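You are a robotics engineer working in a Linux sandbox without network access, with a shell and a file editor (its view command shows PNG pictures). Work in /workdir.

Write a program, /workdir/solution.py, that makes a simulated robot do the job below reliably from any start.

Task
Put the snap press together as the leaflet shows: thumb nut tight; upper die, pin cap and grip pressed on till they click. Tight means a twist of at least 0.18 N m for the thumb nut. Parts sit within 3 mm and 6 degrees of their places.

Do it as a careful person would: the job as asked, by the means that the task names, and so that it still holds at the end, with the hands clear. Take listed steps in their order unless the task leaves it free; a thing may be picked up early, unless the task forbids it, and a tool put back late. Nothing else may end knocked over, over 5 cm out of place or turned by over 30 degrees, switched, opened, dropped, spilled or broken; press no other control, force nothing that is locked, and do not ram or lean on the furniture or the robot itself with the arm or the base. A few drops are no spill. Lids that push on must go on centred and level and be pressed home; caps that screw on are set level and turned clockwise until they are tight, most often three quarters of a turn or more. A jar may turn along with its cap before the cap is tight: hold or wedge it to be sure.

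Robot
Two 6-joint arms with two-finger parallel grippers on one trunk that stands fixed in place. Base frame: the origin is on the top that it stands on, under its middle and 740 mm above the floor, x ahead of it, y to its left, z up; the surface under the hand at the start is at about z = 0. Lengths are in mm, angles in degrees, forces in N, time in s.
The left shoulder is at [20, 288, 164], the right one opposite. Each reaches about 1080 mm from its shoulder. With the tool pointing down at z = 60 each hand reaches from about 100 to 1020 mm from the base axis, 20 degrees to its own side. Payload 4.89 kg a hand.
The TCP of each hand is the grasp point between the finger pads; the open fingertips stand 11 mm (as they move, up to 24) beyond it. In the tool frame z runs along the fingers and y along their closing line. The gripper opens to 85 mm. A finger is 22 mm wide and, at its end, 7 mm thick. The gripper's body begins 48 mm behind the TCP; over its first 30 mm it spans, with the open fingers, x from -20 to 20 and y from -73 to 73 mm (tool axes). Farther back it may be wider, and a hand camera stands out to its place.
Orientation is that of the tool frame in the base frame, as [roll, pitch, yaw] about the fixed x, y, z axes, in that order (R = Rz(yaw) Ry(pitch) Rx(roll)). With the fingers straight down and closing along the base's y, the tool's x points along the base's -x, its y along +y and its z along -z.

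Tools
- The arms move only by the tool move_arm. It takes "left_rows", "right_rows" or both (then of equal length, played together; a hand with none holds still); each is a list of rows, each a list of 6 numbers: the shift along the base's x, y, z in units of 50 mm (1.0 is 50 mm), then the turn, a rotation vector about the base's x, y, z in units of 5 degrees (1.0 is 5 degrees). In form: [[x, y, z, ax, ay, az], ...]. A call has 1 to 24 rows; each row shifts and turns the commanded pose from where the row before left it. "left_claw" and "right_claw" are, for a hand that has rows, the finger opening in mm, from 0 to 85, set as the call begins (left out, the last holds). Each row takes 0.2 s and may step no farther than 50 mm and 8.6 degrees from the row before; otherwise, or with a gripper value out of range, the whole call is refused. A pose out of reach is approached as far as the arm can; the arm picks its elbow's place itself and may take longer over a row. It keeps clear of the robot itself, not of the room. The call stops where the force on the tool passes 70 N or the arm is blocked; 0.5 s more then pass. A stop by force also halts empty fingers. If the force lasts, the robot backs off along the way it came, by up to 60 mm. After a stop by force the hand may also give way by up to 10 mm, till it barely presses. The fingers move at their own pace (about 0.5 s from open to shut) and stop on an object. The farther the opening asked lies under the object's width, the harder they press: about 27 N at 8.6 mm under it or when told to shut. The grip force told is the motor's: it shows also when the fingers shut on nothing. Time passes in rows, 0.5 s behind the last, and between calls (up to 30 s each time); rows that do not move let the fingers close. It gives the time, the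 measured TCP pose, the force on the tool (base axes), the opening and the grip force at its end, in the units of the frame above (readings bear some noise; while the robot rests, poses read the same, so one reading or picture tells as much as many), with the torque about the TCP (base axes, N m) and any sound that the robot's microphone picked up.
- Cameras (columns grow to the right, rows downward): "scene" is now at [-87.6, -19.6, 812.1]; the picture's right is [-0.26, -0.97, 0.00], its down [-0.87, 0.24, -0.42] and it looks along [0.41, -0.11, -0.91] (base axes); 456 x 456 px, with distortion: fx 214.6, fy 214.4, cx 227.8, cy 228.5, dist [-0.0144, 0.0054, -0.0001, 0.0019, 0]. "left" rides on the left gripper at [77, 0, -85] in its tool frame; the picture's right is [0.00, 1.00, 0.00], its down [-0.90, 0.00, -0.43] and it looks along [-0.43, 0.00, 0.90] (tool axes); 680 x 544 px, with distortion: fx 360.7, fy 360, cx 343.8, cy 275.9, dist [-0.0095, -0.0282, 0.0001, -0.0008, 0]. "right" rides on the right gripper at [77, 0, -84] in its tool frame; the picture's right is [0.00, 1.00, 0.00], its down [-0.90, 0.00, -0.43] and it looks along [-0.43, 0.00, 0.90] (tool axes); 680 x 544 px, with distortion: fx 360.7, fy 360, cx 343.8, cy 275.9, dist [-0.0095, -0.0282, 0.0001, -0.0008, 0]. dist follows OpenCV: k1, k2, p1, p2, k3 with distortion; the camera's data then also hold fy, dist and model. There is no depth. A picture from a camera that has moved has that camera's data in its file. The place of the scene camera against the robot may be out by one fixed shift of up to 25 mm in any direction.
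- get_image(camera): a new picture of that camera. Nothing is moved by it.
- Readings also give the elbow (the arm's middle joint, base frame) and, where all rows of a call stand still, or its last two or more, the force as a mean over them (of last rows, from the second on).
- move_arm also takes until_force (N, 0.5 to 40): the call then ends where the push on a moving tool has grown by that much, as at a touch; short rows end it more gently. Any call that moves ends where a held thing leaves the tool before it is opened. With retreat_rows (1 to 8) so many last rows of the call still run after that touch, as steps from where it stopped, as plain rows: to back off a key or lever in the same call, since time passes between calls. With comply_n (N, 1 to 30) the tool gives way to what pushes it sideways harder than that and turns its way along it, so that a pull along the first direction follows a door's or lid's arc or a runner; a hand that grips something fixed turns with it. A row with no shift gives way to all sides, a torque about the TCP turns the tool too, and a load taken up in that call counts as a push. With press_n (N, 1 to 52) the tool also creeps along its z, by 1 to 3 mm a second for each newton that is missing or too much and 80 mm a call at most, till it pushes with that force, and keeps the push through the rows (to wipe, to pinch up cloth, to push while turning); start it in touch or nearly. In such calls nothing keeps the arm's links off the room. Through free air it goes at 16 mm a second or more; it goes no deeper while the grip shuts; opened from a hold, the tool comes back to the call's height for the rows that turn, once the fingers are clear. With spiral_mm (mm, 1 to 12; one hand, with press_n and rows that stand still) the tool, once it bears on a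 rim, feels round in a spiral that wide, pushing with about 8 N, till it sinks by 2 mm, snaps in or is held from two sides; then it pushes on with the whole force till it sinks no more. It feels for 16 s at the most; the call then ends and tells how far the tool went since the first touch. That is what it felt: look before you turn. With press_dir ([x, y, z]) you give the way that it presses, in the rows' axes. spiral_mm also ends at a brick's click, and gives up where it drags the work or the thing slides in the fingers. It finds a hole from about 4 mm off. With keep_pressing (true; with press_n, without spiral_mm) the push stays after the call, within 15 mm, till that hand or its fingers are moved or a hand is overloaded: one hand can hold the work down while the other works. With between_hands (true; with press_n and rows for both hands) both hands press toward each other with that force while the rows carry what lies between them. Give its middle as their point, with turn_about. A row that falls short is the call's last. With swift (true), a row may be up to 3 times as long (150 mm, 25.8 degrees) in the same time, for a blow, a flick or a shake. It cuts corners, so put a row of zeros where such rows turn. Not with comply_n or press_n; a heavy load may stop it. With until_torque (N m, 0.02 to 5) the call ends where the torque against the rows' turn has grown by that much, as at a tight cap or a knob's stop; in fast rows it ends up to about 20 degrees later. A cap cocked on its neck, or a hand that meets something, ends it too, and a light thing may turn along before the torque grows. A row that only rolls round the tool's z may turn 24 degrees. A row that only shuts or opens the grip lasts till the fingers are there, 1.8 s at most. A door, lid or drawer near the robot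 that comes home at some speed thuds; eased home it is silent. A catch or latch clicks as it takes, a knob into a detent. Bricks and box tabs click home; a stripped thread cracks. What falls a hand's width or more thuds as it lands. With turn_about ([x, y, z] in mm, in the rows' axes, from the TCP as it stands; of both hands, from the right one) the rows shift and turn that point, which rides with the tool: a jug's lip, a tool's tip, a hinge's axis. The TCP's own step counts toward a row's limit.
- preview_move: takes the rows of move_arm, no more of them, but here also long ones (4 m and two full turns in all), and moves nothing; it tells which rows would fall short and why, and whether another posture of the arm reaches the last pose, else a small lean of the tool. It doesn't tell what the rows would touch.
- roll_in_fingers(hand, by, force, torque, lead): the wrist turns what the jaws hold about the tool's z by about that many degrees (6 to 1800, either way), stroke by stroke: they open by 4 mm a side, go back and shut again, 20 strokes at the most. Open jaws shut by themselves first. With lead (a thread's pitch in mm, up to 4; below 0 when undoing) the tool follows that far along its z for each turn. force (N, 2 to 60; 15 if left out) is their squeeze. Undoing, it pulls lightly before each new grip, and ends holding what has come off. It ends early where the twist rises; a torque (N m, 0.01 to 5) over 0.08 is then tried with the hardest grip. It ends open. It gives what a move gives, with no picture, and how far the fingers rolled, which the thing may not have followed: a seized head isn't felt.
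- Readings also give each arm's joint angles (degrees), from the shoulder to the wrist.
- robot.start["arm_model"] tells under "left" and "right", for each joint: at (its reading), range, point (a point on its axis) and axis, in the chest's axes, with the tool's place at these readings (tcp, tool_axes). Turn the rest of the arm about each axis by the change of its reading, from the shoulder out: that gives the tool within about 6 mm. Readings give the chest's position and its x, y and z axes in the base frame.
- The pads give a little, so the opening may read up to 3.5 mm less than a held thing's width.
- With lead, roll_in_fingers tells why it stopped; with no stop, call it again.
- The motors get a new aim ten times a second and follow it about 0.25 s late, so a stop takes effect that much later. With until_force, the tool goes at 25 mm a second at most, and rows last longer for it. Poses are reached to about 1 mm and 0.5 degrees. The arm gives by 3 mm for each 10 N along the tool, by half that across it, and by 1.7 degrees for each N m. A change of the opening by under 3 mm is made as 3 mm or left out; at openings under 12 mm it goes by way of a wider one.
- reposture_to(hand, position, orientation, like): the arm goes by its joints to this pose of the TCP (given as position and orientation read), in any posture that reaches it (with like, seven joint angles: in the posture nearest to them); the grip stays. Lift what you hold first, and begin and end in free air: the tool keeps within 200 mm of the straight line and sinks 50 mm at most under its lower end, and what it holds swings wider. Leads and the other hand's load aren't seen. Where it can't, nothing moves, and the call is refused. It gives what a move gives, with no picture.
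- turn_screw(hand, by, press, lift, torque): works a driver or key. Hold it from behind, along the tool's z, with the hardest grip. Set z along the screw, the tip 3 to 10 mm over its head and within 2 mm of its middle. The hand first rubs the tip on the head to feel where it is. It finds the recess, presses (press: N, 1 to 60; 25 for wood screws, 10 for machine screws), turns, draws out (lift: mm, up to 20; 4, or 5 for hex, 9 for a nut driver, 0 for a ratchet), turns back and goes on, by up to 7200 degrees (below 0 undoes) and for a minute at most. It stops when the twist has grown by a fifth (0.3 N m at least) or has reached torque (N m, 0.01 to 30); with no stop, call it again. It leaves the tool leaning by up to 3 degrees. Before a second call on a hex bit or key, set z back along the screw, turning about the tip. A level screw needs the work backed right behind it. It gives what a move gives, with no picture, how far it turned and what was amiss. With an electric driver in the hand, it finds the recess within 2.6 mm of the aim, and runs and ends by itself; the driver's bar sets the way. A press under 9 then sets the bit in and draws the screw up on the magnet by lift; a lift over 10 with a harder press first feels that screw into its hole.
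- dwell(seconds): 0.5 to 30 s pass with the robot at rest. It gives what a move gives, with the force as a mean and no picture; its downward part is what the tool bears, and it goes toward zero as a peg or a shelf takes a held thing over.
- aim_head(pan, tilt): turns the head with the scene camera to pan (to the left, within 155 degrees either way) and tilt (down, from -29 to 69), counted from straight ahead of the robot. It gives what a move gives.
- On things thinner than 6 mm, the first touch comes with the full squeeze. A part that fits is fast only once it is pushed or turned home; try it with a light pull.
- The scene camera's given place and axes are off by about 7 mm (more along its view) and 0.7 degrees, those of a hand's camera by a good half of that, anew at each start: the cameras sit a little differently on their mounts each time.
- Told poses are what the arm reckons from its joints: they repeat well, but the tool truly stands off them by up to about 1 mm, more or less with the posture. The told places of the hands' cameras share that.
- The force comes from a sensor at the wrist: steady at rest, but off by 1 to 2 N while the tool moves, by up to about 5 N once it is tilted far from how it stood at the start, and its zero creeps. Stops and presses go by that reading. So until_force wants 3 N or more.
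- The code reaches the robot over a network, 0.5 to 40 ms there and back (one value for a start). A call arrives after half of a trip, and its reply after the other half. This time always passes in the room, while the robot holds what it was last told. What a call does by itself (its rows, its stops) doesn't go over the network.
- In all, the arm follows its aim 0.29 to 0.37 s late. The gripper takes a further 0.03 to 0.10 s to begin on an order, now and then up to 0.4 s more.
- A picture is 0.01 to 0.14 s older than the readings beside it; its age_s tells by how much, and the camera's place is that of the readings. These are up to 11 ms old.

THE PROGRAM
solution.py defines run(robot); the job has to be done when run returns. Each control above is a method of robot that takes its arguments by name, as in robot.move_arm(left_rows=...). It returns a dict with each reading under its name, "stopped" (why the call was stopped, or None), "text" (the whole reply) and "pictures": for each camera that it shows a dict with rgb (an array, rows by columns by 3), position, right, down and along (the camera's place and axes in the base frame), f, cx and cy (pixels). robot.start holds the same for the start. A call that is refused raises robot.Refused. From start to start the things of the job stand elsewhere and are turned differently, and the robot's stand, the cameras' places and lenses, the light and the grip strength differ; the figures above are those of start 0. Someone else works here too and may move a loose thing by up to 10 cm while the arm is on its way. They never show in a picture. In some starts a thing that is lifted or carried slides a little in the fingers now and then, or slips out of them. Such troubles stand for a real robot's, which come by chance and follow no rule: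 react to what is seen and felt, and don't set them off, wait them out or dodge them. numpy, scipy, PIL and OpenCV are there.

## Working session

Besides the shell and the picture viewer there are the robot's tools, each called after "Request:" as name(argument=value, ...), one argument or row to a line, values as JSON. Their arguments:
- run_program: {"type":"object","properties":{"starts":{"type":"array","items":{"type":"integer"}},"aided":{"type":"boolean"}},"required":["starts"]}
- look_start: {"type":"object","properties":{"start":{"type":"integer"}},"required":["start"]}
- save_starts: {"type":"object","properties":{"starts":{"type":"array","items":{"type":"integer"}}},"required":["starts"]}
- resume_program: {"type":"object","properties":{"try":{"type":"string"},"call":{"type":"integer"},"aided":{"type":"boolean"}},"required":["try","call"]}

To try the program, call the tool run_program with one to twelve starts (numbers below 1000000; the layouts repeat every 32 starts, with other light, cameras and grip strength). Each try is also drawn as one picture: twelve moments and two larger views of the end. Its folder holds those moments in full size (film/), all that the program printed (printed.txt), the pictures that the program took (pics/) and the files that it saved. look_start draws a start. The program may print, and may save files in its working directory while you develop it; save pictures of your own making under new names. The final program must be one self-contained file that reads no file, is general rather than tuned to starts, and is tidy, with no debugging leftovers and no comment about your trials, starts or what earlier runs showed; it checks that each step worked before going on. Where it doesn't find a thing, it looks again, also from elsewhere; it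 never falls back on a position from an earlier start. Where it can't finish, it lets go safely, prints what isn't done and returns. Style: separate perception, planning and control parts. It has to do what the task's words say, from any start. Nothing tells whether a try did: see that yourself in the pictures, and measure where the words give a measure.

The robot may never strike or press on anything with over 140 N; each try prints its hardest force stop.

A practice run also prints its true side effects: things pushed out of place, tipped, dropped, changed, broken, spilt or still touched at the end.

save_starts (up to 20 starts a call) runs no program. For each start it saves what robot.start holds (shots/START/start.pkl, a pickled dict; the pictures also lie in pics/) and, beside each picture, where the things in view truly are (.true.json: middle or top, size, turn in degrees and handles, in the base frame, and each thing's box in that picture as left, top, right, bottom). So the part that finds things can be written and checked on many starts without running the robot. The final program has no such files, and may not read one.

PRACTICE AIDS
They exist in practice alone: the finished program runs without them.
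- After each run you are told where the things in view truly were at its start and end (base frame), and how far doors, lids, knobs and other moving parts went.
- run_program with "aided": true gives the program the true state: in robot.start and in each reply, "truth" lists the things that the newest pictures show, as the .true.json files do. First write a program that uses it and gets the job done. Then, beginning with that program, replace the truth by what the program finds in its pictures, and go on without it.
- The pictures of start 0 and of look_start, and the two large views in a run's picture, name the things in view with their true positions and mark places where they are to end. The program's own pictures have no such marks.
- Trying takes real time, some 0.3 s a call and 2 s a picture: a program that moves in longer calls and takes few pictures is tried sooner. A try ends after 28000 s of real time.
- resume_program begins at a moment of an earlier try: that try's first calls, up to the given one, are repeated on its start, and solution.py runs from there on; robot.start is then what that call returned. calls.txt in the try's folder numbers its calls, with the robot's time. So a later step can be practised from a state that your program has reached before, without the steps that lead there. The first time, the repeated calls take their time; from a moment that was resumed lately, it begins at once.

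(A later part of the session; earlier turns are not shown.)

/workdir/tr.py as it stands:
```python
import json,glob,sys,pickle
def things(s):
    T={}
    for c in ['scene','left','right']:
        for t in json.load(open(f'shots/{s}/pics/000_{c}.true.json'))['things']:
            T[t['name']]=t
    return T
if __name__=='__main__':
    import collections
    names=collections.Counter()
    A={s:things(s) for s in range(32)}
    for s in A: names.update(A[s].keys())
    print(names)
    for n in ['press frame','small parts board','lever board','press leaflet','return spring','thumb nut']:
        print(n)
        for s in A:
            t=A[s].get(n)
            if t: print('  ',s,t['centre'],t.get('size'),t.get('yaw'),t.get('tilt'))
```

View /tmp/m0.png

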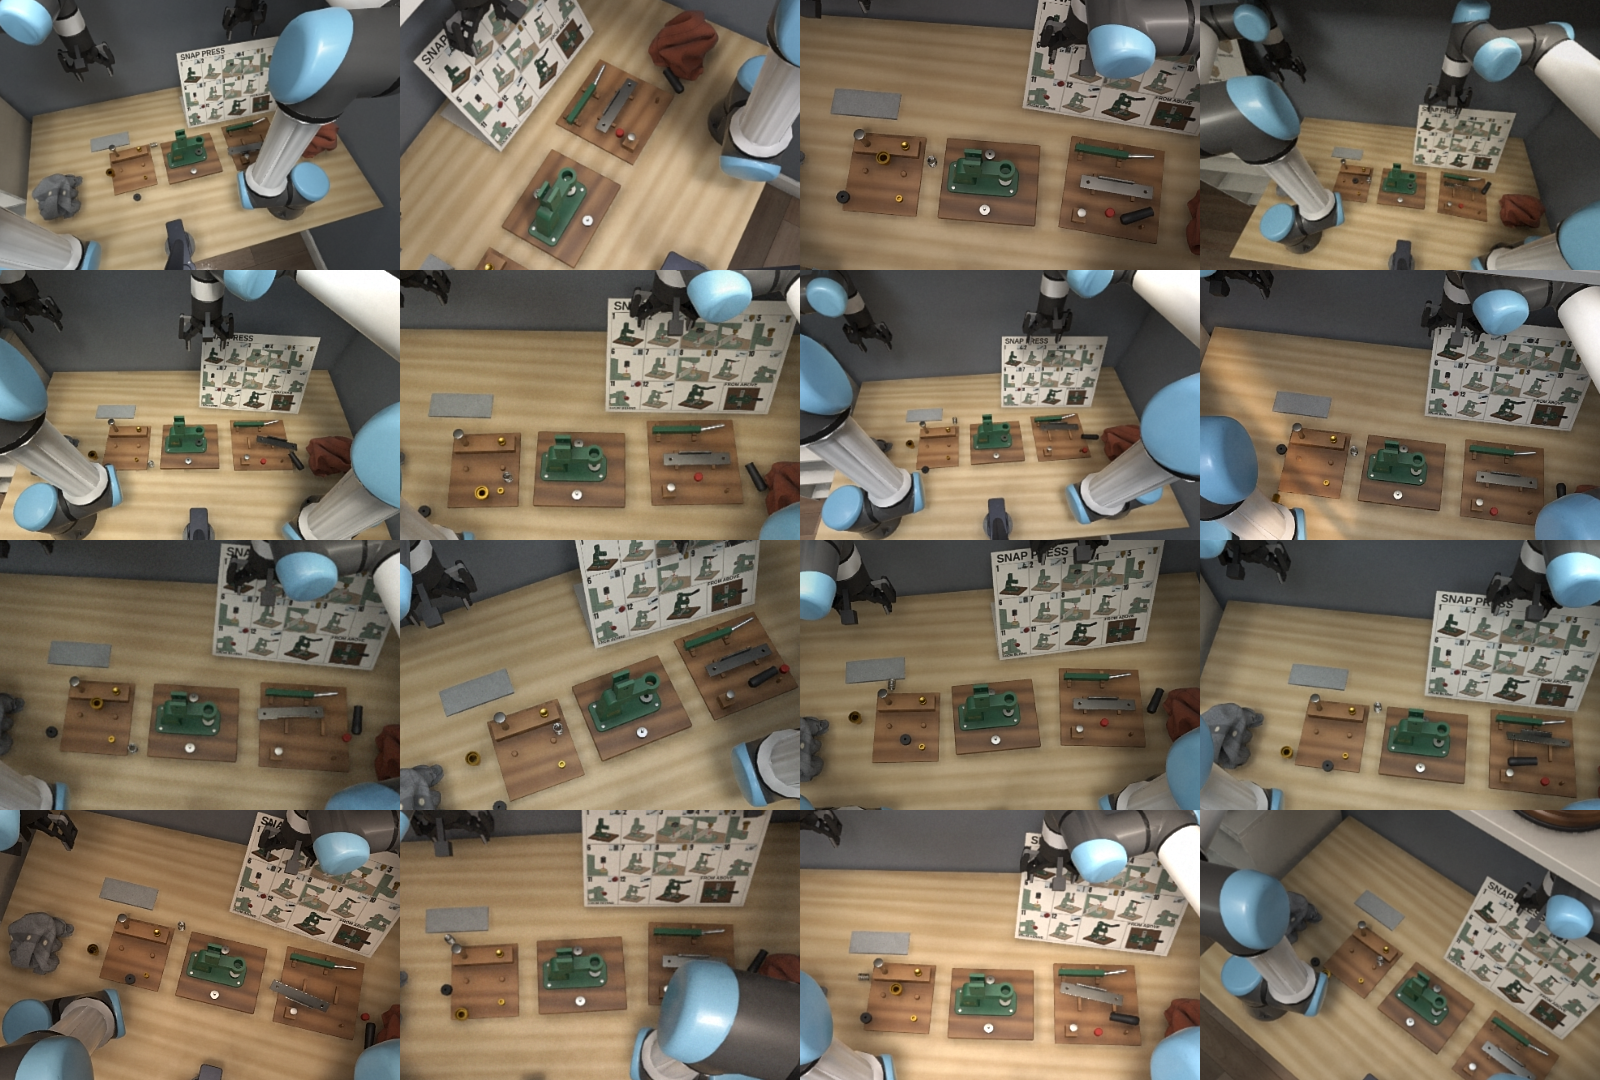

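```bash
cd /workdir; python3 -c "
from tr import *
A={s:things(s) for s in range(32)}
for n in ['edge guide','lever grip','pin cap','guide bushing','upper die','lower die','ram','press lever','pivot pin']:
    print(n, [A[s][n]['size'] for s in A if n in A[s]][0])
    print('; '.join(f\"{s}:{[int(v) for v in t['centre']]} y{int(t.get('yaw'))} t{t.get('tilt')}\" for s in A for t in [A[s].get(n)] if t))
print(A[1]['press frame'])
"
```

```text
edge guide [30.0, 164.0, 21.0]
0:[302, -357, 26] y177 t38; 1:[344, -309, 29] y-1 t0; 2:[339, -357, 29] y-5 t0; 3:[369, -247, 24] y176 t25; 4:[334, -309, 26] y-9 t9; 5:[357, -256, 29] y2 t0; 6:[376, -300, 29] y-4 t0; 7:[340, -250, 29] y0 t0; 8:[367, -259, 29] y-175 t0; 9:[340, -400, 29] y0 t0; 10:[330, -311, 29] y-7 t0; 11:[379, -366, 25] y-1 t31; 12:[308, -190, 25] y170 t37; 13:[344, -408, 29] y-5 t0; 14:[360, -231, 29] y-12 t0; 15:[340, -250, 29] y0 t0; 16:[334, -244, 29] y3 t0; 17:[339, -348, 29] y-1 t0; 18:[339, -375, 15] y100 t10; 19:[345, -262, 29] y-5 t0; 20:[326, -228, 29] y175 t0; 21:[340, -390, 29] y7 t0; 22:[340, -250, 29] y0 t0; 23:[343, -263, 29] y-22 t0; 24:[352, -339, 29] y176 t0; 25:[340, -250, 29] y0 t0; 26:[340, -250, 29] y0 t0; 27:[340, -300, 29] y0 t0; 28:[340, -300, 29] y0 t0; 29:[340, -350, 29] y0 t0; 30:[363, -316, 26] y-17 t9; 31:[363, -324, 24] y-4 t9
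lever grip [25.0, 25.0, 72.0]
1:[252, -447, 12] y-123 t89; 2:[277, -403, 20] y-156 t89; 3:[373, -367, 19] y46 t87; 4:[259, -368, 16] y-152 t96; 5:[316, -399, 12] y115 t89; 6:[319, -421, 17] y-20 t98; 7:[314, -401, 12] y-85 t89; 8:[361, -428, 12] y-92 t89; 9:[280, -432, 20] y5 t89; 10:[329, -452, 12] y-125 t89; 11:[309, -324, 20] y3 t89; 12:[251, -395, 12] y89 t89; 13:[336, -569, 12] y53 t89; 14:[296, -313, 20] y166 t89; 16:[281, -400, 12] y64 t89; 17:[346, -473, 17] y-29 t81; 18:[299, -290, 20] y34 t89; 19:[319, -390, 16] y-33 t82; 20:[354, -405, 12] y104 t89; 21:[311, -510, 17] y-167 t80; 22:[284, -337, 20] y93 t89; 23:[263, -318, 44] y93 t0; 24:[364, -524, 12] y106 t89; 25:[275, -348, 19] y141 t87; 26:[274, -385, 15] y171 t96; 27:[305, -417, 17] y-175 t98; 29:[262, -318, 20] y54 t89; 30:[254, -346, 19] y-165 t90; 31:[290, -336, 20] y87 t89
pin cap [20.0, 20.0, 14.0]
1:[303, -248, 15] y-22 t0; 2:[280, -345, 15] y-1 t0; 3:[270, -243, 15] y42 t0; 4:[260, -245, 15] y90 t0; 5:[313, -258, 15] y156 t0; 6:[259, -382, 15] y89 t0; 7:[251, -221, 15] y-132 t0; 8:[314, -399, 15] y-104 t0; 9:[281, -492, 15] y86 t0; 10:[282, -304, 15] y150 t0; 11:[264, -382, 15] y159 t0; 12:[301, -378, 7] y81 t0; 14:[260, -245, 15] y90 t0; 16:[289, -276, 15] y-1 t0; 17:[268, -317, 15] y67 t0; 18:[333, -234, 15] y49 t0; 19:[286, -327, 15] y-88 t0; 20:[253, -214, 15] y-7 t0; 21:[300, -400, 15] y8 t0; 22:[362, -369, 7] y-51 t0; 23:[260, -248, 15] y93 t0; 24:[286, -379, 15] y-143 t0; 26:[390, -352, 15] y114 t0; 27:[281, -326, 15] y-41 t0; 28:[295, -341, 15] y-19 t0; 29:[385, -406, 15] y-3 t0; 30:[284, -286, 15] y-7 t0; 31:[253, -258, 15] y-12 t0
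guide bushing [31.0, 29.0, 37.0]
0:[331, 201, 27] y-11 t0; 1:[222, 212, 19] y-85 t0; 2:[357, 175, 27] y20 t0; 4:[285, 393, 19] y-128 t0; 5:[257, 258, 27] y147 t0; 6:[339, 337, 19] y-150 t0; 7:[204, 358, 13] y-121 t79; 8:[355, 224, 27] y116 t0; 9:[340, 248, 19] y-43 t0; 10:[355, 344, 19] y-139 t0; 11:[259, 280, 19] y-45 t0; 12:[303, 391, 19] y-155 t0; 13:[241, 173, 27] y-135 t0; 14:[353, 278, 27] y-157 t0; 15:[215, 323, 19] y28 t0; 17:[335, 252, 27] y-158 t0; 18:[309, 313, 27] y13 t0; 20:[323, 288, 27] y157 t0; 21:[228, 237, 19] y157 t0; 22:[289, 308, 27] y100 t0; 23:[200, 354, 13] y92 t79; 24:[235, 284, 19] y-23 t0; 26:[306, 269, 27] y-92 t0; 27:[348, 302, 27] y90 t0; 28:[341, 212, 27] y121 t0; 29:[248, 298, 19] y-140 t0; 30:[295, 292, 27] y-24 t0; 31:[260, 330, 27] y59 t0
upper die [14.0, 14.0, 16.0]
1:[270, 180, 16] y90 t180; 2:[270, 130, 16] y90 t180; 3:[270, 230, 16] y90 t180; 5:[268, 218, 16] y93 t180; 7:[270, 230, 16] y90 t180; 8:[270, 180, 16] y90 t180; 9:[260, 74, 16] y88 t180; 10:[262, 175, 16] y86 t180; 11:[270, 130, 16] y90 t180; 12:[270, 230, 16] y90 t180; 13:[270, 80, 16] y90 t180; 14:[282, 229, 16] y89 t180; 15:[270, 230, 16] y90 t180; 17:[270, 130, 16] y90 t180; 18:[270, 230, 16] y90 t180; 20:[273, 228, 16] y93 t180; 21:[275, 79, 16] y90 t180; 22:[285, 226, 16] y85 t180; 23:[271, 231, 16] y93 t180; 24:[267, 125, 16] y92 t180; 26:[264, 235, 16] y89 t180; 27:[263, 188, 16] y85 t180; 28:[271, 180, 16] y95 t180; 29:[270, 130, 16] y90 t180; 30:[276, 221, 16] y95 t180
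lower die [19.0, 19.0, 23.0]
0:[405, 77, 31] y91 t0; 1:[390, 180, 31] y90 t0; 2:[390, 130, 31] y90 t0; 3:[390, 230, 31] y90 t0; 4:[390, 230, 31] y90 t0; 5:[388, 224, 31] y93 t0; 6:[390, 180, 31] y90 t0; 7:[390, 230, 31] y90 t0; 8:[390, 180, 31] y90 t0; 9:[380, 70, 31] y88 t0; 10:[381, 165, 31] y86 t0; 11:[390, 130, 31] y90 t0; 12:[390, 230, 31] y90 t0; 13:[390, 80, 31] y90 t0; 14:[402, 226, 31] y89 t0; 15:[390, 230, 31] y90 t0; 16:[404, 230, 31] y89 t0; 17:[390, 130, 31] y90 t0; 18:[390, 230, 31] y90 t0; 19:[390, 230, 31] y90 t0; 20:[393, 233, 31] y93 t0; 21:[395, 80, 31] y90 t0; 22:[405, 216, 31] y85 t0; 23:[391, 238, 31] y93 t0; 24:[387, 128, 31] y92 t0; 25:[390, 230, 31] y90 t0; 26:[384, 233, 31] y89 t0; 27:[383, 177, 31] y85 t0; 28:[390, 191, 31] y95 t0; 29:[390, 130, 31] y90 t0; 30:[395, 232, 31] y95 t0; 31:[397, 220, 31] y87 t0
ram [25.0, 25.0, 90.0]
0:[404, 167, 53] y91 t180; 1:[390, 270, 53] y90 t180; 2:[390, 220, 53] y90 t180; 3:[390, 320, 53] y90 t180; 4:[390, 320, 53] y90 t180; 5:[383, 314, 53] y93 t180; 6:[390, 270, 53] y90 t180; 7:[390, 320, 53] y90 t180; 8:[390, 270, 53] y90 t180; 9:[382, 160, 53] y88 t180; 10:[388, 255, 53] y86 t180; 11:[390, 220, 53] y90 t180; 12:[390, 320, 53] y90 t180; 13:[390, 170, 53] y90 t180; 14:[404, 316, 53] y89 t180; 15:[390, 320, 53] y90 t180; 16:[405, 320, 53] y89 t180; 17:[390, 220, 53] y90 t180; 18:[390, 320, 53] y90 t180; 19:[390, 320, 53] y90 t180; 20:[388, 323, 53] y93 t180; 21:[395, 170, 53] y90 t180; 22:[413, 306, 53] y85 t180; 23:[385, 328, 53] y93 t180; 24:[385, 218, 53] y92 t180; 25:[390, 320, 53] y90 t180; 26:[386, 323, 53] y89 t180; 27:[391, 267, 53] y85 t180; 28:[382, 280, 53] y95 t180; 29:[390, 220, 53] y90 t180; 30:[388, 321, 53] y95 t180; 31:[402, 310, 53] y87 t180
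press lever [69.0, 14.0, 172.0]
0:[410, -383, 40] y-90 t65; 1:[420, -291, 40] y-91 t65; 2:[415, -344, 40] y-95 t65; 3:[407, -247, 40] y-94 t65; 4:[415, -230, 40] y-90 t65; 5:[431, -233, 40] y-88 t65; 6:[415, -280, 40] y-90 t65; 7:[415, -230, 40] y-90 t65; 8:[415, -280, 40] y-90 t65; 9:[415, -380, 40] y-90 t65; 10:[407, -300, 40] y-97 t65; 11:[419, -337, 40] y-90 t65; 12:[415, -230, 40] y-90 t65; 13:[421, -395, 40] y-95 t65; 14:[415, -230, 40] y-90 t65; 15:[415, -230, 40] y-90 t65; 16:[408, -220, 40] y-87 t65; 17:[415, -328, 40] y-91 t65; 18:[415, -230, 40] y-90 t65; 19:[421, -248, 40] y-95 t65; 20:[415, -230, 40] y-90 t65; 21:[412, -360, 40] y-83 t65; 22:[415, -230, 40] y-90 t65; 23:[414, -225, 40] y-87 t65; 24:[419, -340, 40] y-90 t65; 25:[415, -230, 40] y-90 t65; 26:[415, -230, 40] y-90 t65; 27:[415, -280, 40] y-90 t65; 28:[415, -280, 40] y-90 t65; 29:[415, -330, 40] y-90 t65; 30:[426, -238, 40] y-92 t65; 31:[415, -230, 40] y-90 t65
pivot pin [19.0, 19.0, 52.0]
0:[255, -328, 34] y90 t180; 1:[266, -233, 34] y89 t180; 2:[266, -275, 34] y85 t180; 3:[257, -181, 34] y86 t180; 4:[260, -175, 34] y90 t180; 5:[275, -183, 34] y92 t180; 6:[260, -225, 34] y90 t180; 7:[260, -175, 34] y90 t180; 8:[260, -225, 34] y90 t180; 9:[260, -325, 34] y90 t180; 10:[260, -227, 34] y83 t180; 11:[264, -283, 34] y90 t180; 12:[260, -175, 34] y90 t180; 14:[260, -175, 34] y90 t180; 15:[260, -175, 34] y90 t180; 16:[250, -174, 34] y93 t180; 17:[260, -272, 34] y89 t180; 18:[260, -175, 34] y90 t180; 19:[272, -180, 34] y85 t180; 20:[260, -175, 34] y90 t180; 21:[251, -325, 34] y97 t180; 22:[260, -175, 34] y90 t180; 23:[257, -178, 34] y93 t180; 24:[264, -285, 34] y90 t180; 26:[260, -175, 34] y90 t180; 27:[260, -225, 34] y90 t180; 28:[260, -225, 34] y90 t180; 29:[260, -275, 34] y90 t180; 30:[273, -177, 34] y88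 t180; 31:[260, -175, 34] y90 t180
{'name': 'press frame', 'centre': [330.0, -20.0, 98.0], 'size': [220.0, 190.0, 196.0], 'yaw': -90.0, 'tilt': 0, 'foot_top_z': [0.0, 196.0], 'box': [363, -33, 592, 75]}
```

Request:
look_start(
  start=5,
)

```text
t: 0.0
left_position: [618.7, 370.1, 280.1]
left_orientation: [180.0, 0.0, 180.0]
left_contact_force: [0.0, 0.0, 0.0]
left_wrist_torque: [0.0, 0.0, 0.0]
left_opening: 85.2
left_grip_force: 0.0
left_joint angles: [-8.7, 7.8, 0.0, 91.4, 99.2, 90.0, -8.7]
left_elbow: [117.9, 422.2, 584.8]
right_position: [542.5, -144.3, 311.3]
right_orientation: [-180.0, 0.0, 179.9]
right_contact_force: [0.0, 0.0, 0.0]
right_wrist_torque: [0.0, 0.0, 0.0]
right_opening: 85.2
right_grip_force: 0.0
right_joint angles: [15.8, 6.6, 0.0, 88.3, 94.9, 90.0, 15.8]
right_elbow: [104.8, -400.0, 585.8]
chest position: [0.1, -0.1, 164.1]
chest axes: [[1.0, 0.0, 0.0], [0.0, 1.0, 0.0], [0.0, 0.0, 1.0]]
pictures: runs/003_start5/pics/000_scene.png, runs/003_start5/pics/000_right.png, runs/003_start5/pics/000_left.png
```

```bash
mkdir -p /workdir/dev; cd /workdir; cat > dev/base.py <<'E'
import math, numpy as np, cv2, pickle, os
from scipy.spatial.transform import Rotation as Rot
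from PIL import Image
def rpy(o): return Rot.from_euler('xyz', o, degrees=True).as_matrix()
def rv(v): return Rot.from_rotvec(np.radians(np.asarray(v,float))).as_matrix()
def Rz(a): return rv([0,0,a])
def Ry(a): return rv([0,a,0])
def Rx(a): return rv([a,0,0])
DOWN=np.diag([-1.,1,-1])
CAM=np.array([77.,0,-85])
class Bot:
    def __init__(s,robot):
        s.r=robot; s.last=robot.start; s.n=0
    def pose(s,h): return np.array(s.last[h+'_position'],float), rpy(s.last[h+'_orientation'])
    def call(s,name,**k):
        r=getattr(s.r,name)(**k)
        if 'left_position' in r: s.last=r
        return r
    def go(s,h,p,R=None,claw=None,step=40,astep=8,verbose=False,**k):
        p0,R0=s.pose(h)
        if R is None: R=R0
        d=np.asarray(p,float)-p0; w=Rot.from_matrix(R@R0.T).as_rotvec(degrees=True)
        n=max(1,math.ceil(np.linalg.norm(d)/step),math.ceil(np.linalg.norm(w)/astep))
        row=list(d/n/50)+list(w/n/5)
        while n>0:
            m=min(n,24); n-=m
            kw={h+'_rows':[row]*m}
            if claw is not None: kw[h+'_claw']=claw
            r=s.call('move_arm',**kw,**k)
            if r['stopped']: print('STOP',r['stopped']); break
        if verbose: print(r['text'])
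        return r
    def shot(s,cam,name=None):
        r=s.r.get_image(camera=cam)
        p=r['pictures'][cam]
        if name:
            Image.fromarray(p['rgb']).save(name+'.png'); pickle.dump(p,open(name+'.pkl','wb'))
        return p
    def look(s,h,target,dist,R,name=None):
        along=R@np.array([-0.43,0,0.903])
        p=np.asarray(target,float)-along*dist-R@CAM
        s.go(h,p,R)
        return s.shot(h,name)
E
cat > explore1.py <<'E'
def run(robot):
    b=Bot(robot)
    print(dir(robot))
    h='right'
    r=b.go(h,[380,-240,330],DOWN,verbose=True)
    print(r.keys(), r['pictures'].keys())
    R=Ry(-40)@DOWN
    b.look(h,[535,-240,140],330,R,'leaf_all')
    for i,y in enumerate([-120,-240,-360]):
        for j,(x,z) in enumerate([(560,190),(530,110)]):
            b.look(h,[x,y,z],175 ,Ry(-35+j*10)@DOWN,f'leaf_{i}{j}')
    b.go(h,[380,-240,330],DOWN)
    b.look(h,[350,-250,10],300,Ry(25)@DOWN,'lboard')
    b.look(h,[330,30,50],330,Ry(25)@DOWN,'press_top')
    b.look(h,[330,30,80],330,Ry(-25)@DOWN,'press_front')
    b.go(h,[380,-240,330],DOWN)
    b.look('left',[330,270,10],300,Ry(25)@DOWN,'sboard')
E
cat dev/base.py explore1.py > solution.py
```

```text
(no output)
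```

Request:
run_program(
  starts=[5],
  aided=true,
)

```text
start 5: the program ran to its end; ended at 27 s after 25 calls; force stops 0; side effects: none; picture: runs/004_start5/film.png
truly, at the start (base frame, mm): lower die middle [388.0, 224.0, 31.0], turned 93.0 degrees; edge guide middle [357.0, -256.0, 29.0], turned 2.0 degrees; guide bushing middle [257.0, 258.0, 27.0], turned 147.0 degrees; return spring middle [301.0, 205.0, 21.0], turned 13.0 degrees; ram middle [383.0, 314.0, 53.0], turned 93.0 degrees; press lever middle [431.0, -233.0, 40.0], turned -88.0 degrees; pivot pin middle [275.0, -183.0, 34.0], turned 92.0 degrees; thumb nut middle [216.0, 399.0, 8.0], turned 38.0 degrees; upper die middle [268.0, 218.0, 16.0], turned 93.0 degrees; pin cap middle [313.0, -258.0, 15.0], turned 156.0 degrees; lever grip middle [316.0, -399.0, 12.0], turned 115.0 degrees; press leaflet middle [585.0, -240.0, 133.0], turned -90.0 degrees; small neck band middle [500.0, 347.0, 2.0], its own corners [[465.0, 268.0, 1.0], [531.0, 267.0, 1.0], [534.0, 268.0, 2.0], [468.0, 268.0, 3.0]], 56% lying open; lever board middle [357.0, -251.0, 15.0], turned -88.0 degrees; press frame middle [330.0, 30.0, 98.0], turned -90.0 degrees; small parts board middle [325.0, 266.0, 15.0], turned -87.0 degrees
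truly, at the end (base frame, mm): lower die middle [388.0, 224.0, 31.0], turned 93.0 degrees; edge guide middle [357.0, -256.0, 29.0], turned 2.0 degrees; guide bushing middle [257.0, 258.0, 27.0], turned 147.0 degrees; return spring middle [301.0, 205.0, 21.0], turned 13.0 degrees; ram middle [383.0, 314.0, 53.0], turned 93.0 degrees; press lever middle [431.0, -233.0, 40.0], turned -88.0 degrees; pivot pin middle [275.0, -183.0, 34.0], turned 92.0 degrees; thumb nut middle [216.0, 399.0, 8.0], turned 38.0 degrees; upper die middle [268.0, 218.0, 16.0], turned 93.0 degrees; pin cap middle [313.0, -258.0, 15.0], turned 156.0 degrees; lever grip middle [316.0, -399.0, 12.0], turned 115.0 degrees; small parts board middle [325.0, 266.0, 15.0], turned -87.0 degrees; small neck band middle [500.0, 347.0, 2.0], its own corners [[465.0, 268.0, 1.0], [531.0, 267.0, 1.0], [534.0, 268.0, 2.0], [468.0, 268.0, 3.0]], 56% lying open; press frame middle [330.0, 30.0, 98.0], turned -90.0 degrees; press leaflet middle [585.0, -240.0, 133.0], turned -90.0 degrees; lever board middle [357.0, -251.0, 15.0], turned -88.0 degrees
['Refused', '__class__', '__delattr__', '__dict__', '__dir__', '__doc__', '__eq__', '__firstlineno__', '__format__', '__ge__', '__getattr__', '__getattribute__', '__getstate__', '__gt__', '__hash__', '__init__', '__init_subclass__', '__le__', '__lt__', '__module__', '__ne__', '__new__', '__reduce__', '__reduce_ex__', '__repr__', '__setattr__', '__sizeof__', '__static_attributes__', '__str__', '__subclasshook__', '__weakref__', '_answer', '_n', 'start']
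t: 1.7
left_position: [618.7, 369.8, 280.1]
left_orientation: [-179.9, 0.0, 180.0]
left_contact_force: [0.1, -0.3, 0.0]
left_wrist_torque: [0.03, 0.02, 0.0]
left_opening: 85.2
left_grip_force: 0.1
left_joint angles: [-8.7, 7.8, 0.0, 91.4, 99.2, 89.9, -8.7]
left_elbow: [117.9, 422.2, 584.8]
right_position: [379.2, -239.9, 329.6]
right_orientation: [179.9, 0.2, 179.9]
right_contact_force: [0.5, 0.5, 0.0]
right_wrist_torque: [-0.07, 0.1, -0.01]
right_opening: 85.2
right_grip_force: 0.0
right_joint angles: [7.9, -20.9, 0.0, 109.4, 88.7, 89.9, 8.0]
right_elbow: [-90.9, -434.1, 561.0]
right joints allow a turn about the tool's z of: [160.0, -180.0]
chest position: [0.1, -0.1, 164.1]
chest axes: [[1.0, -0.0001, 0.0], [0.0001, 1.0, 0.0], [0.0, 0.0, 1.0]]
dict_keys(['stopped', 'text', 't', 'left_position', 'left_orientation', 'left_contact_force', 'left_wrist_torque', 'left_opening', 'left_grip_force', 'left_joint angles', 'left_elbow', 'right_position', 'right_orientation', 'right_contact_force', 'right_wrist_torque', 'right_opening', 'right_grip_force', 'right_joint angles', 'right_elbow', "right joints allow a turn about the tool's z of", 'chest position', 'chest axes', 'truth', 'pictures']) dict_keys([])
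```

```bash
cd /workdir; ls -R runs/004_start5 | head -60; cat runs/004_start5/calls.txt | head -40
```

```text
runs/004_start5:
calls.txt
film
film.png
lboard.pkl
lboard.png
leaf_00.pkl
leaf_00.png
leaf_01.pkl
leaf_01.png
leaf_10.pkl
leaf_10.png
leaf_11.pkl
leaf_11.png
leaf_20.pkl
leaf_20.png
leaf_21.pkl
leaf_21.png
leaf_all.pkl
leaf_all.png
pics
press_front.pkl
press_front.png
press_top.pkl
press_top.png
printed.txt
sboard.pkl
sboard.png
solution.py

runs/004_start5/film:
00_0s.png
01_0s.png
02_6s.png
03_6s.png
04_12s.png
05_12s.png
06_17s.png
07_17s.png
08_22s.png
09_22s.png
10_27s.png
11_27s.png

runs/004_start5/pics:
000_left.json
000_left.png
000_right.json
000_right.png
000_scene.json
000_scene.png
003_right.json
003_right.png
006_right.json
006_right.png
008_right.json
008_right.png
010_right.json
010_right.png
012_right.json
1 1.7 s move_arm
2 3.4 s move_arm
3 3.4 s get_image
4 5.6 s move_arm
5 5.6 s get_image
6 6.9 s move_arm
7 7.0 s get_image
8 8.7 s move_arm
9 8.7 s get_image
10 10.0 s move_arm
11 10.0 s get_image
12 11.7 s move_arm
13 11.7 s get_image
14 13.1 s move_arm
15 13.1 s get_image
16 15.2 s move_arm
17 16.7 s move_arm
18 16.7 s get_image
19 19.2 s move_arm
20 19.2 s get_image
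21 21.7 s move_arm
22 21.7 s get_image
23 24.4 s move_arm
24 26.6 s move_arm
25 26.6 s get_image
```

View /workdir/runs/004_start5/leaf_all.png

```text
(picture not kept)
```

```bash
cd /workdir/runs/004_start5; python3 -c "
from PIL import Image
for n in ['leaf_00','leaf_01','leaf_10','leaf_11','leaf_20','leaf_21']:
    Image.open(n+'.png').rotate(180).resize((1360,1088),Image.LANCZOS).save('/tmp/'+n+'.png')
"
```

```text
(no output)
```

View /tmp/leaf_00.png

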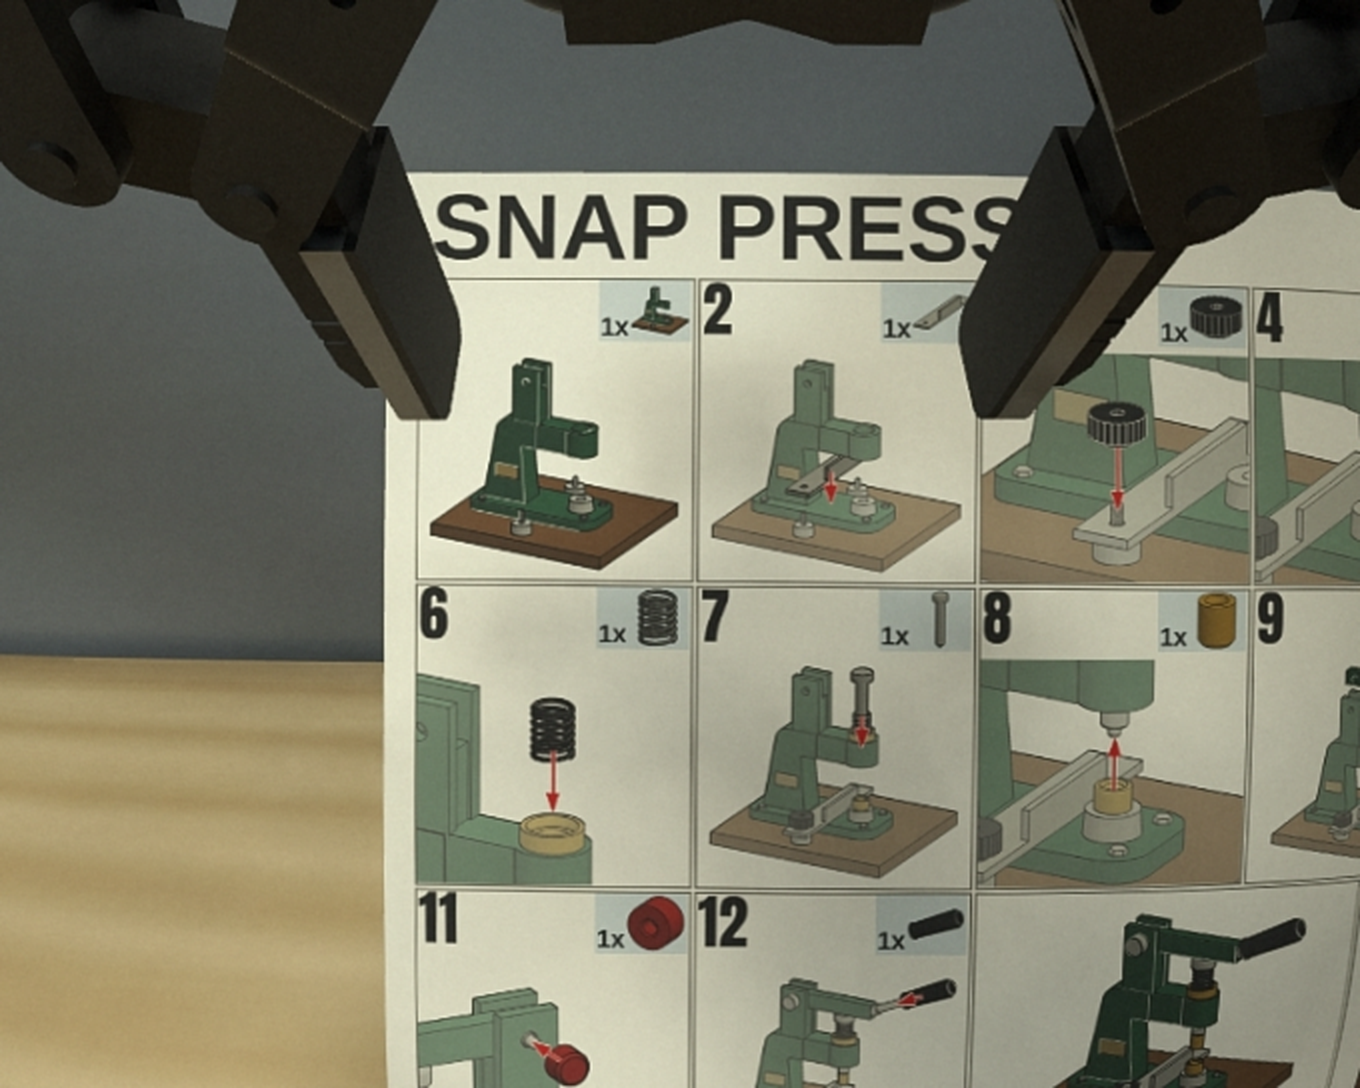

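View /tmp/leaf_11.png

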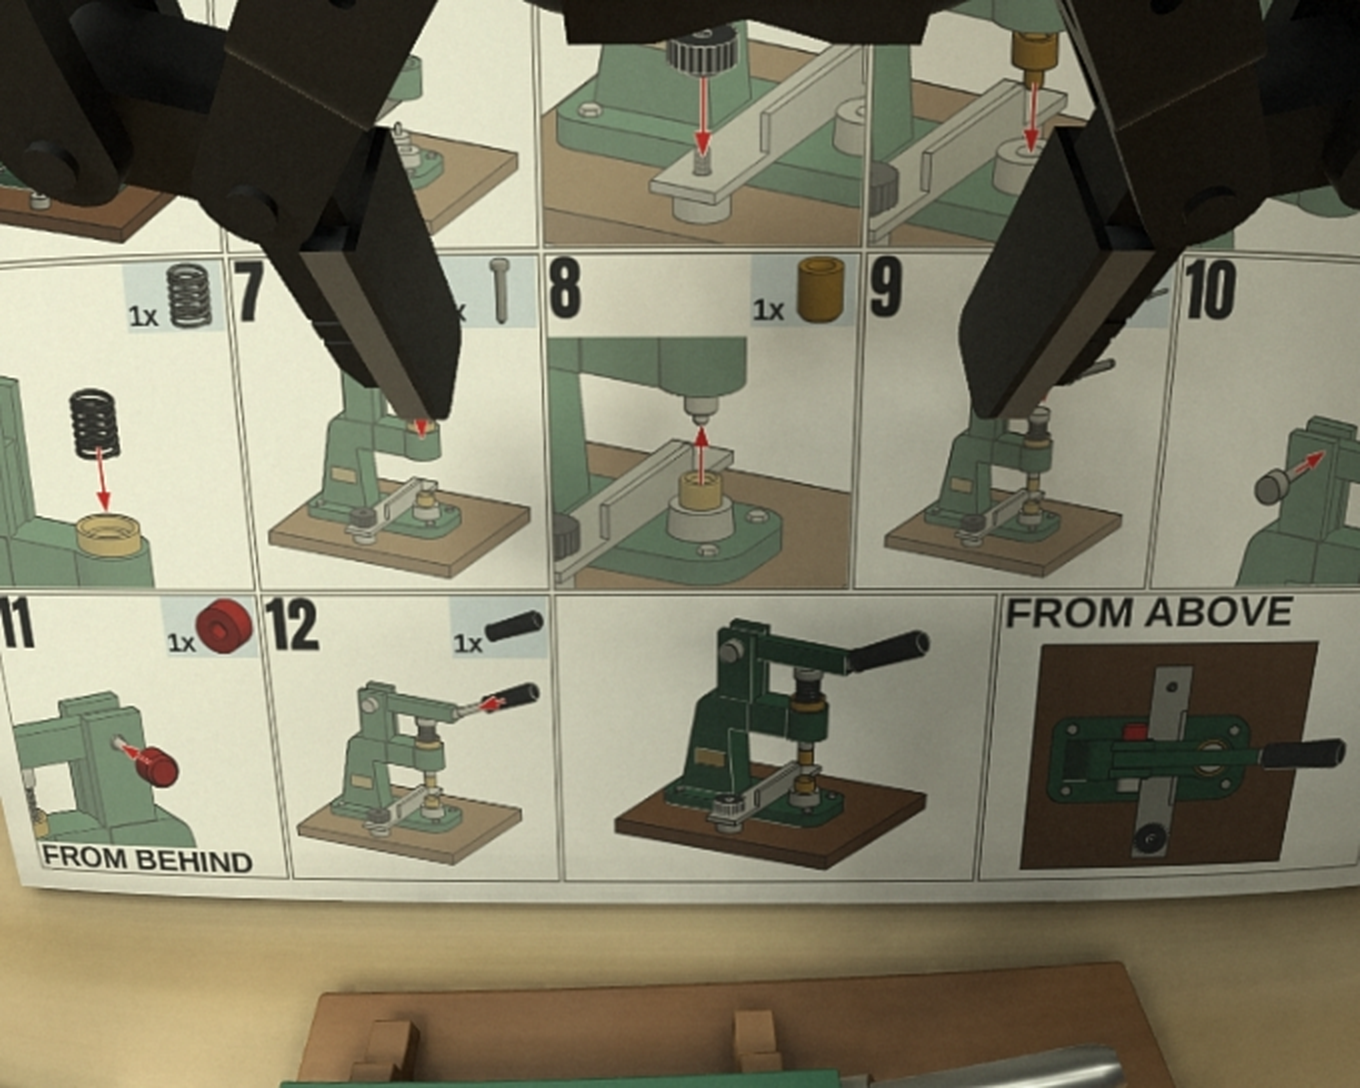

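View /tmp/leaf_21.png

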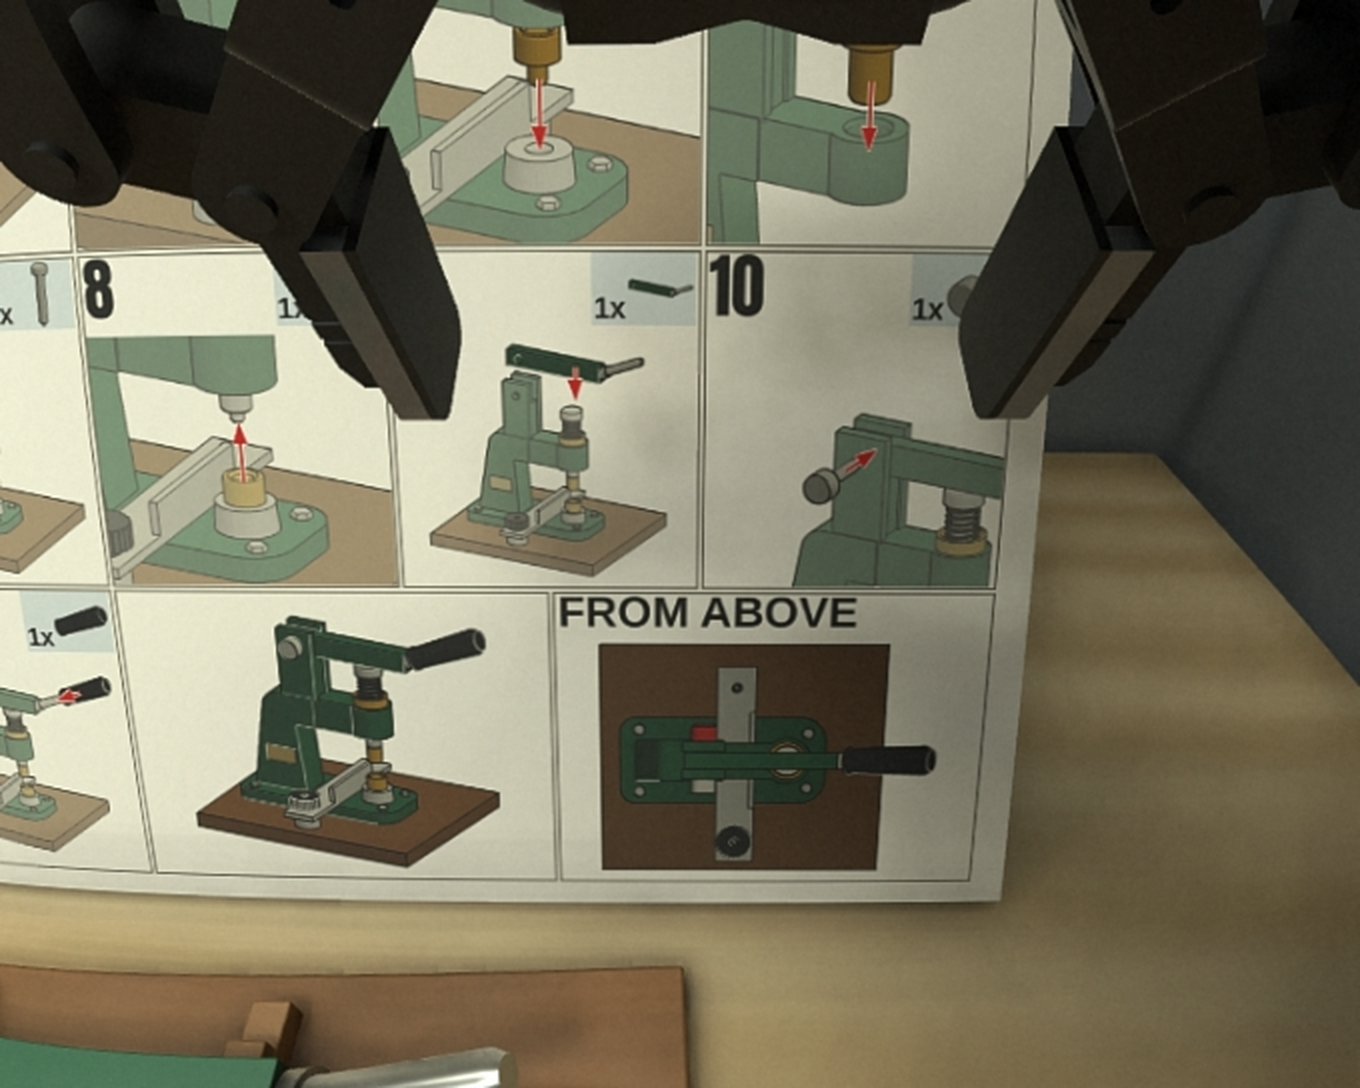

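View /workdir/runs/004_start5/press_top.png

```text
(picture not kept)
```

View /workdir/runs/004_start5/press_front.png

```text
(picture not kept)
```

View /workdir/runs/004_start5/lboard.png

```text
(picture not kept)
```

View /workdir/runs/004_start5/sboard.png

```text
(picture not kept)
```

```bash
cd /workdir/runs/004_start5; python3 -c "
from PIL import Image
print(Image.open('film.png').size, Image.open('film/08_22s.png').size)
"
```

```text
(1280, 1000) (640, 400)
```

View /workdir/runs/004_start5/film.png

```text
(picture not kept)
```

```bash
cd /workdir; cat > dev/kin0.py <<'E'
UP=np.array([0,0,1.]); MIR=np.diag([1.,-1,1])
LIM=np.array([[-168,168],[-93,110],[4,162],[-64,271],[12,168],[-172,172]],float)
def ori(az,tilt,roll=0): return Rz(az)@Ry(-tilt)@np.diag([1.,-1,-1])@Rz(roll)
def chain(h,q):
    q1,q2,q3,q4,q5,q6=np.radians(q)
    a=np.array([math.cos(q1),math.sin(q1),0]); n=np.array([-a[1],a[0],0])
    d=lambda f:a*math.sin(f)+UP*math.cos(f)
    S=np.array([60.,-420,164]); E=S+425*d(q2); W1=E+392*d(q2+q3); f=q2+q3-q4+math.pi/2
    u=d(f); W2=W1+134*n+100*u; z=d(f+math.pi/2)*math.sin(q5)+n*math.cos(q5)
    x=-u*math.cos(q6)+np.cross(z,-u)*math.sin(q6)
    R=np.column_stack([x,np.cross(z,x),z]); P=W2+242*z
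    caps=[(S+138*n,E+138*n,60),(E+138*n,E,60),(E+7*n,W1+7*n,45),(W1-10*n,W1+134*n,44),(W1+134*n-20*u,W2+10*u,44),(W2-20*z,W2+100*z,44)]
    if h=='left':
        return MIR@P,MIR@R@MIR,[(MIR@a,MIR@b,r) for a,b,r in caps]
    return P,R,caps
def ik(h,P,R):
    P=np.asarray(P,float)
    if h=='left': P=MIR@P; R=MIR@R@MIR
    z=R[:,2]; W=P-242*z-np.array([60.,-420,164]); r=math.hypot(W[0],W[1])
    if r<150: return None
    q1=math.atan2(W[1],W[0])-math.asin(134/r)
    a=np.array([math.cos(q1),math.sin(q1),0]); n=np.array([-a[1],a[0],0])
    q5=math.acos(np.clip(z@n,-1,1)); f=math.atan2(z@a,z[2])%(2*math.pi)-math.pi/2
    u=a*math.sin(f)+UP*math.cos(f); V=W-134*n-100*u; s,t=V@a,V[2]
    c=(s*s+t*t-425**2-392**2)/(2*425*392)
    if abs(c)>1: return None
    q3=math.acos(c); q2=math.atan2(s,t)-math.atan2(392*math.sin(q3),425+392*c)
    q4=q2+q3+math.pi/2-f
    q6=math.atan2(R[:,0]@np.cross(z,-u),R[:,0]@-u)
    q=np.degrees([q1,q2,q3,q4,q5,q6])
    return q if np.all(q>=LIM[:,0]) and np.all(q<=LIM[:,1]) else None
HAND=np.array([[0,0,-125,42],[0,0,-95,42],[77,0,-100,32],[45,0,-115,25]]+[[0,y,-63,24] for y in(-50,-25,0,25,50)]+[[0,s*y,z,r] for s in(-1,1) for y,z,r in[(56,-30,18),(48,-12,13),(47,3,13)]],float)
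def spheres(h,q):
    P,R,caps=chain(h,q)
    S=[np.c_[HAND[:,:3]@R.T+P,HAND[:,3]]]
    for a,b,r in caps:
        t=np.linspace(0,1,int(np.linalg.norm(b-a)/45)+2)[:,None]
        S.append(np.c_[a+(b-a)*t,np.full(len(t),r)])
    return np.vstack(S)
def clear(h,q,boxes,other=None):
    S=spheres(h,q); m=1e9
    for lo,hi in boxes:
        d=np.linalg.norm(np.maximum(np.maximum(np.array(lo)-S[:,:3],S[:,:3]-np.array(hi)),0),axis=1)-S[:,3]
        m=min(m,d.min())
    if other is not None:
        m=min(m,(np.linalg.norm(S[:,None,:3]-other[None,:,:3],axis=2)-S[:,None,3]-other[None,:,3]).min()-20)
    return m
def scene_boxes(y0,ly):
    B=[([-500,-900,-100],[900,900,32]),([300,y0-65,0],[360,y0+85,140]),([310,y0,0],[350,y0+60,198]),([-130,-45,0],[90,45,900]),([360,y0+260,0],[425,y0+320,100]),([235,y0-235,0],[290,y0-180,65]),([395,y0-370,0],[445,y0-180,65])]
    for k in range(5): B.append(([470+k*19,ly-220,0],[700,ly+220,54*(k+1)]))
    B+= [([150,y0+430,0],[450,y0+700,70]),([150,y0-700,0],[450,y0-440,70])]
    return B
def travel(b,h,P,R,boxes,margin=8):
    o='left' if h=='right' else 'right'
    other=spheres(o,ik(o,*b.pose(o)))
    q0=ik(h,*b.pose(h)); q1=ik(h,P,R)
    if q1 is None or clear(h,q1,boxes,other)<margin: return False
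    def ok(a,c):
        n=int(np.abs(c-a).max()/3)+2
        return all(clear(h,a+(c-a)*t,boxes,other)>margin-3 for t in np.linspace(0,1,n))
    path=None
    if ok(q0,q1): path=[q0,q1]
    else:
        p0,R0=b.pose(h)
        for up in (60,120,200,280):
            a=ik(h,p0+UP*up,R0); c=ik(h,np.asarray(P)+UP*up,R)
            if a is not None and c is not None and ok(q0,a) and ok(a,c) and ok(c,q1): path=[q0,a,c,q1]; break
    if path is None: return False
    rows=[]; pp,RR=b.pose(h)
    for a,c in zip(path,path[1:]):
        n=1
        while True:
            ps=[chain(h,a+(c-a)*t)[:2] for t in np.linspace(0,1,n+1)]
            rs=[list((y[0]-x[0])/50)+list(Rot.from_matrix(y[1]@x[1].T).as_rotvec(degrees=True)/5) for x,y in zip(ps,ps[1:])]
            if max(np.linalg.norm(r[:3]) for r in rs)<0.9 and max(np.linalg.norm(r[3:]) for r in rs)<1.65: break
            n+=1
        rows+=rs
    for i in range(0,len(rows),24):
        r=b.call('move_arm',**{h+'_rows':rows[i:i+24]})
        if r['stopped']: print('STOP',r['stopped']); return False
    return True
def view(b,h,name,target,dist,az,tilt,roll,boxes,aim=8):
    R=ori(az,tilt,roll); along=R@Ry(-25.5+aim)@UP
    P=np.asarray(target,float)-along*dist-R@CAM
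    if not travel(b,h,P,R,boxes): print('no',name); return
    r=b.call('move_arm',**{h+'_rows':[[0]*6]})
    r=b.r.get_image(camera=h); p=dict(r['pictures'][h]); p['tcp']=b.pose(h); p['hand']=h
    print(name,np.round(b.pose(h)[0]-P,1),np.round(Rot.from_matrix(b.pose(h)[1]@R.T).as_rotvec(degrees=True),2),b.last[h+'_joint angles'],np.round(ik(h,P,R),1))
    Image.fromarray(p['rgb']).save(name+'.png'); pickle.dump(p,open(name+'.pkl','wb'))
E
cat > /tmp/t.py <<'E'
print(ik('right',[542.5,-144.3,311.3],DOWN), ik('left',[618.7,370.1,280.1],DOWN))
B=scene_boxes(30,-240)
for h in ['right','left']:
  for roll in (0,180):
    for tilt in (25,45,60,75,90):
        out=[]
        for az in range(-180,180,30):
            R=ori(az,tilt,roll); along=R@Ry(-25.5+8)@UP
            q=ik(h,np.array([330,10,100.])-along*230-R@CAM,R)
            out.append('   -' if q is None else '%4d'%clear(h,q,B))
        print(h,roll,tilt,*out)
E
cat dev/base.py dev/kin0.py /tmp/t.py > /tmp/u.py; python3 /tmp/u.py
```

```text
[15.79025622  6.57963071 88.23489785 94.81452856 90.         15.79025622] [-8.71732798  7.81256288 91.42915752 99.24172039 90.         -8.71732798]
right 0 25   33    7    4   19    4   -5   -7   47   61   66   61   48
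right 0 45   -4   29   15    7   15  -44  -44   28   65   60   59    2
right 0 60  -13   38   14  -40    9  -17  -44   28    -   63    0  -44
right 0 75  -28    -    -  -39  -47  -27  -44   -9    -   51  -39  -44
right 0 90  -45    -    -    -  -60  -33    -    -    -  -11  -44  -45
right 180 25   24   11   11   23   11    4    0   38   50   64   50   38
right 180 45   -1    -    6   14    6  -44  -44   27   66   61   57  -20
right 180 60  -13    -    -  -40   17  -21  -44   28    -   61    6  -44
right 180 75    -    -    -    -  -41  -23  -44   13    -   25  -37  -44
right 180 90    -    -    -    -    -    -    -    -    -    -    -    -
left 0 25   33    7    4   19    4    7    0   -7   50   66   61   48
left 0 45   -4   29   15   19   15   29  -44  -44   62   21   32    2
left 0 60  -15   38   14   15    -   38  -44  -37   24  -36    3  -44
left 0 75  -24   44   17   16    -    -  -44  -24  -34  -42    -  -44
left 0 90  -24    6    6  -14    -    -    -  -29  -60    -    -    -
left 180 25   24   11   11   23   11   11    9    2   50   64   50    -
left 180 45   -1   19    6   14    6   19  -44  -44   57   31   34    -
left 180 60  -13   39   22   23    -   39  -44  -42   32  -32    -    -
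left 180 75    -   29   13   13    -    1  -44  -22  -28  -43    -    -
left 180 90    -    -    -    -    -    -    -    -    -    -    -    -
```

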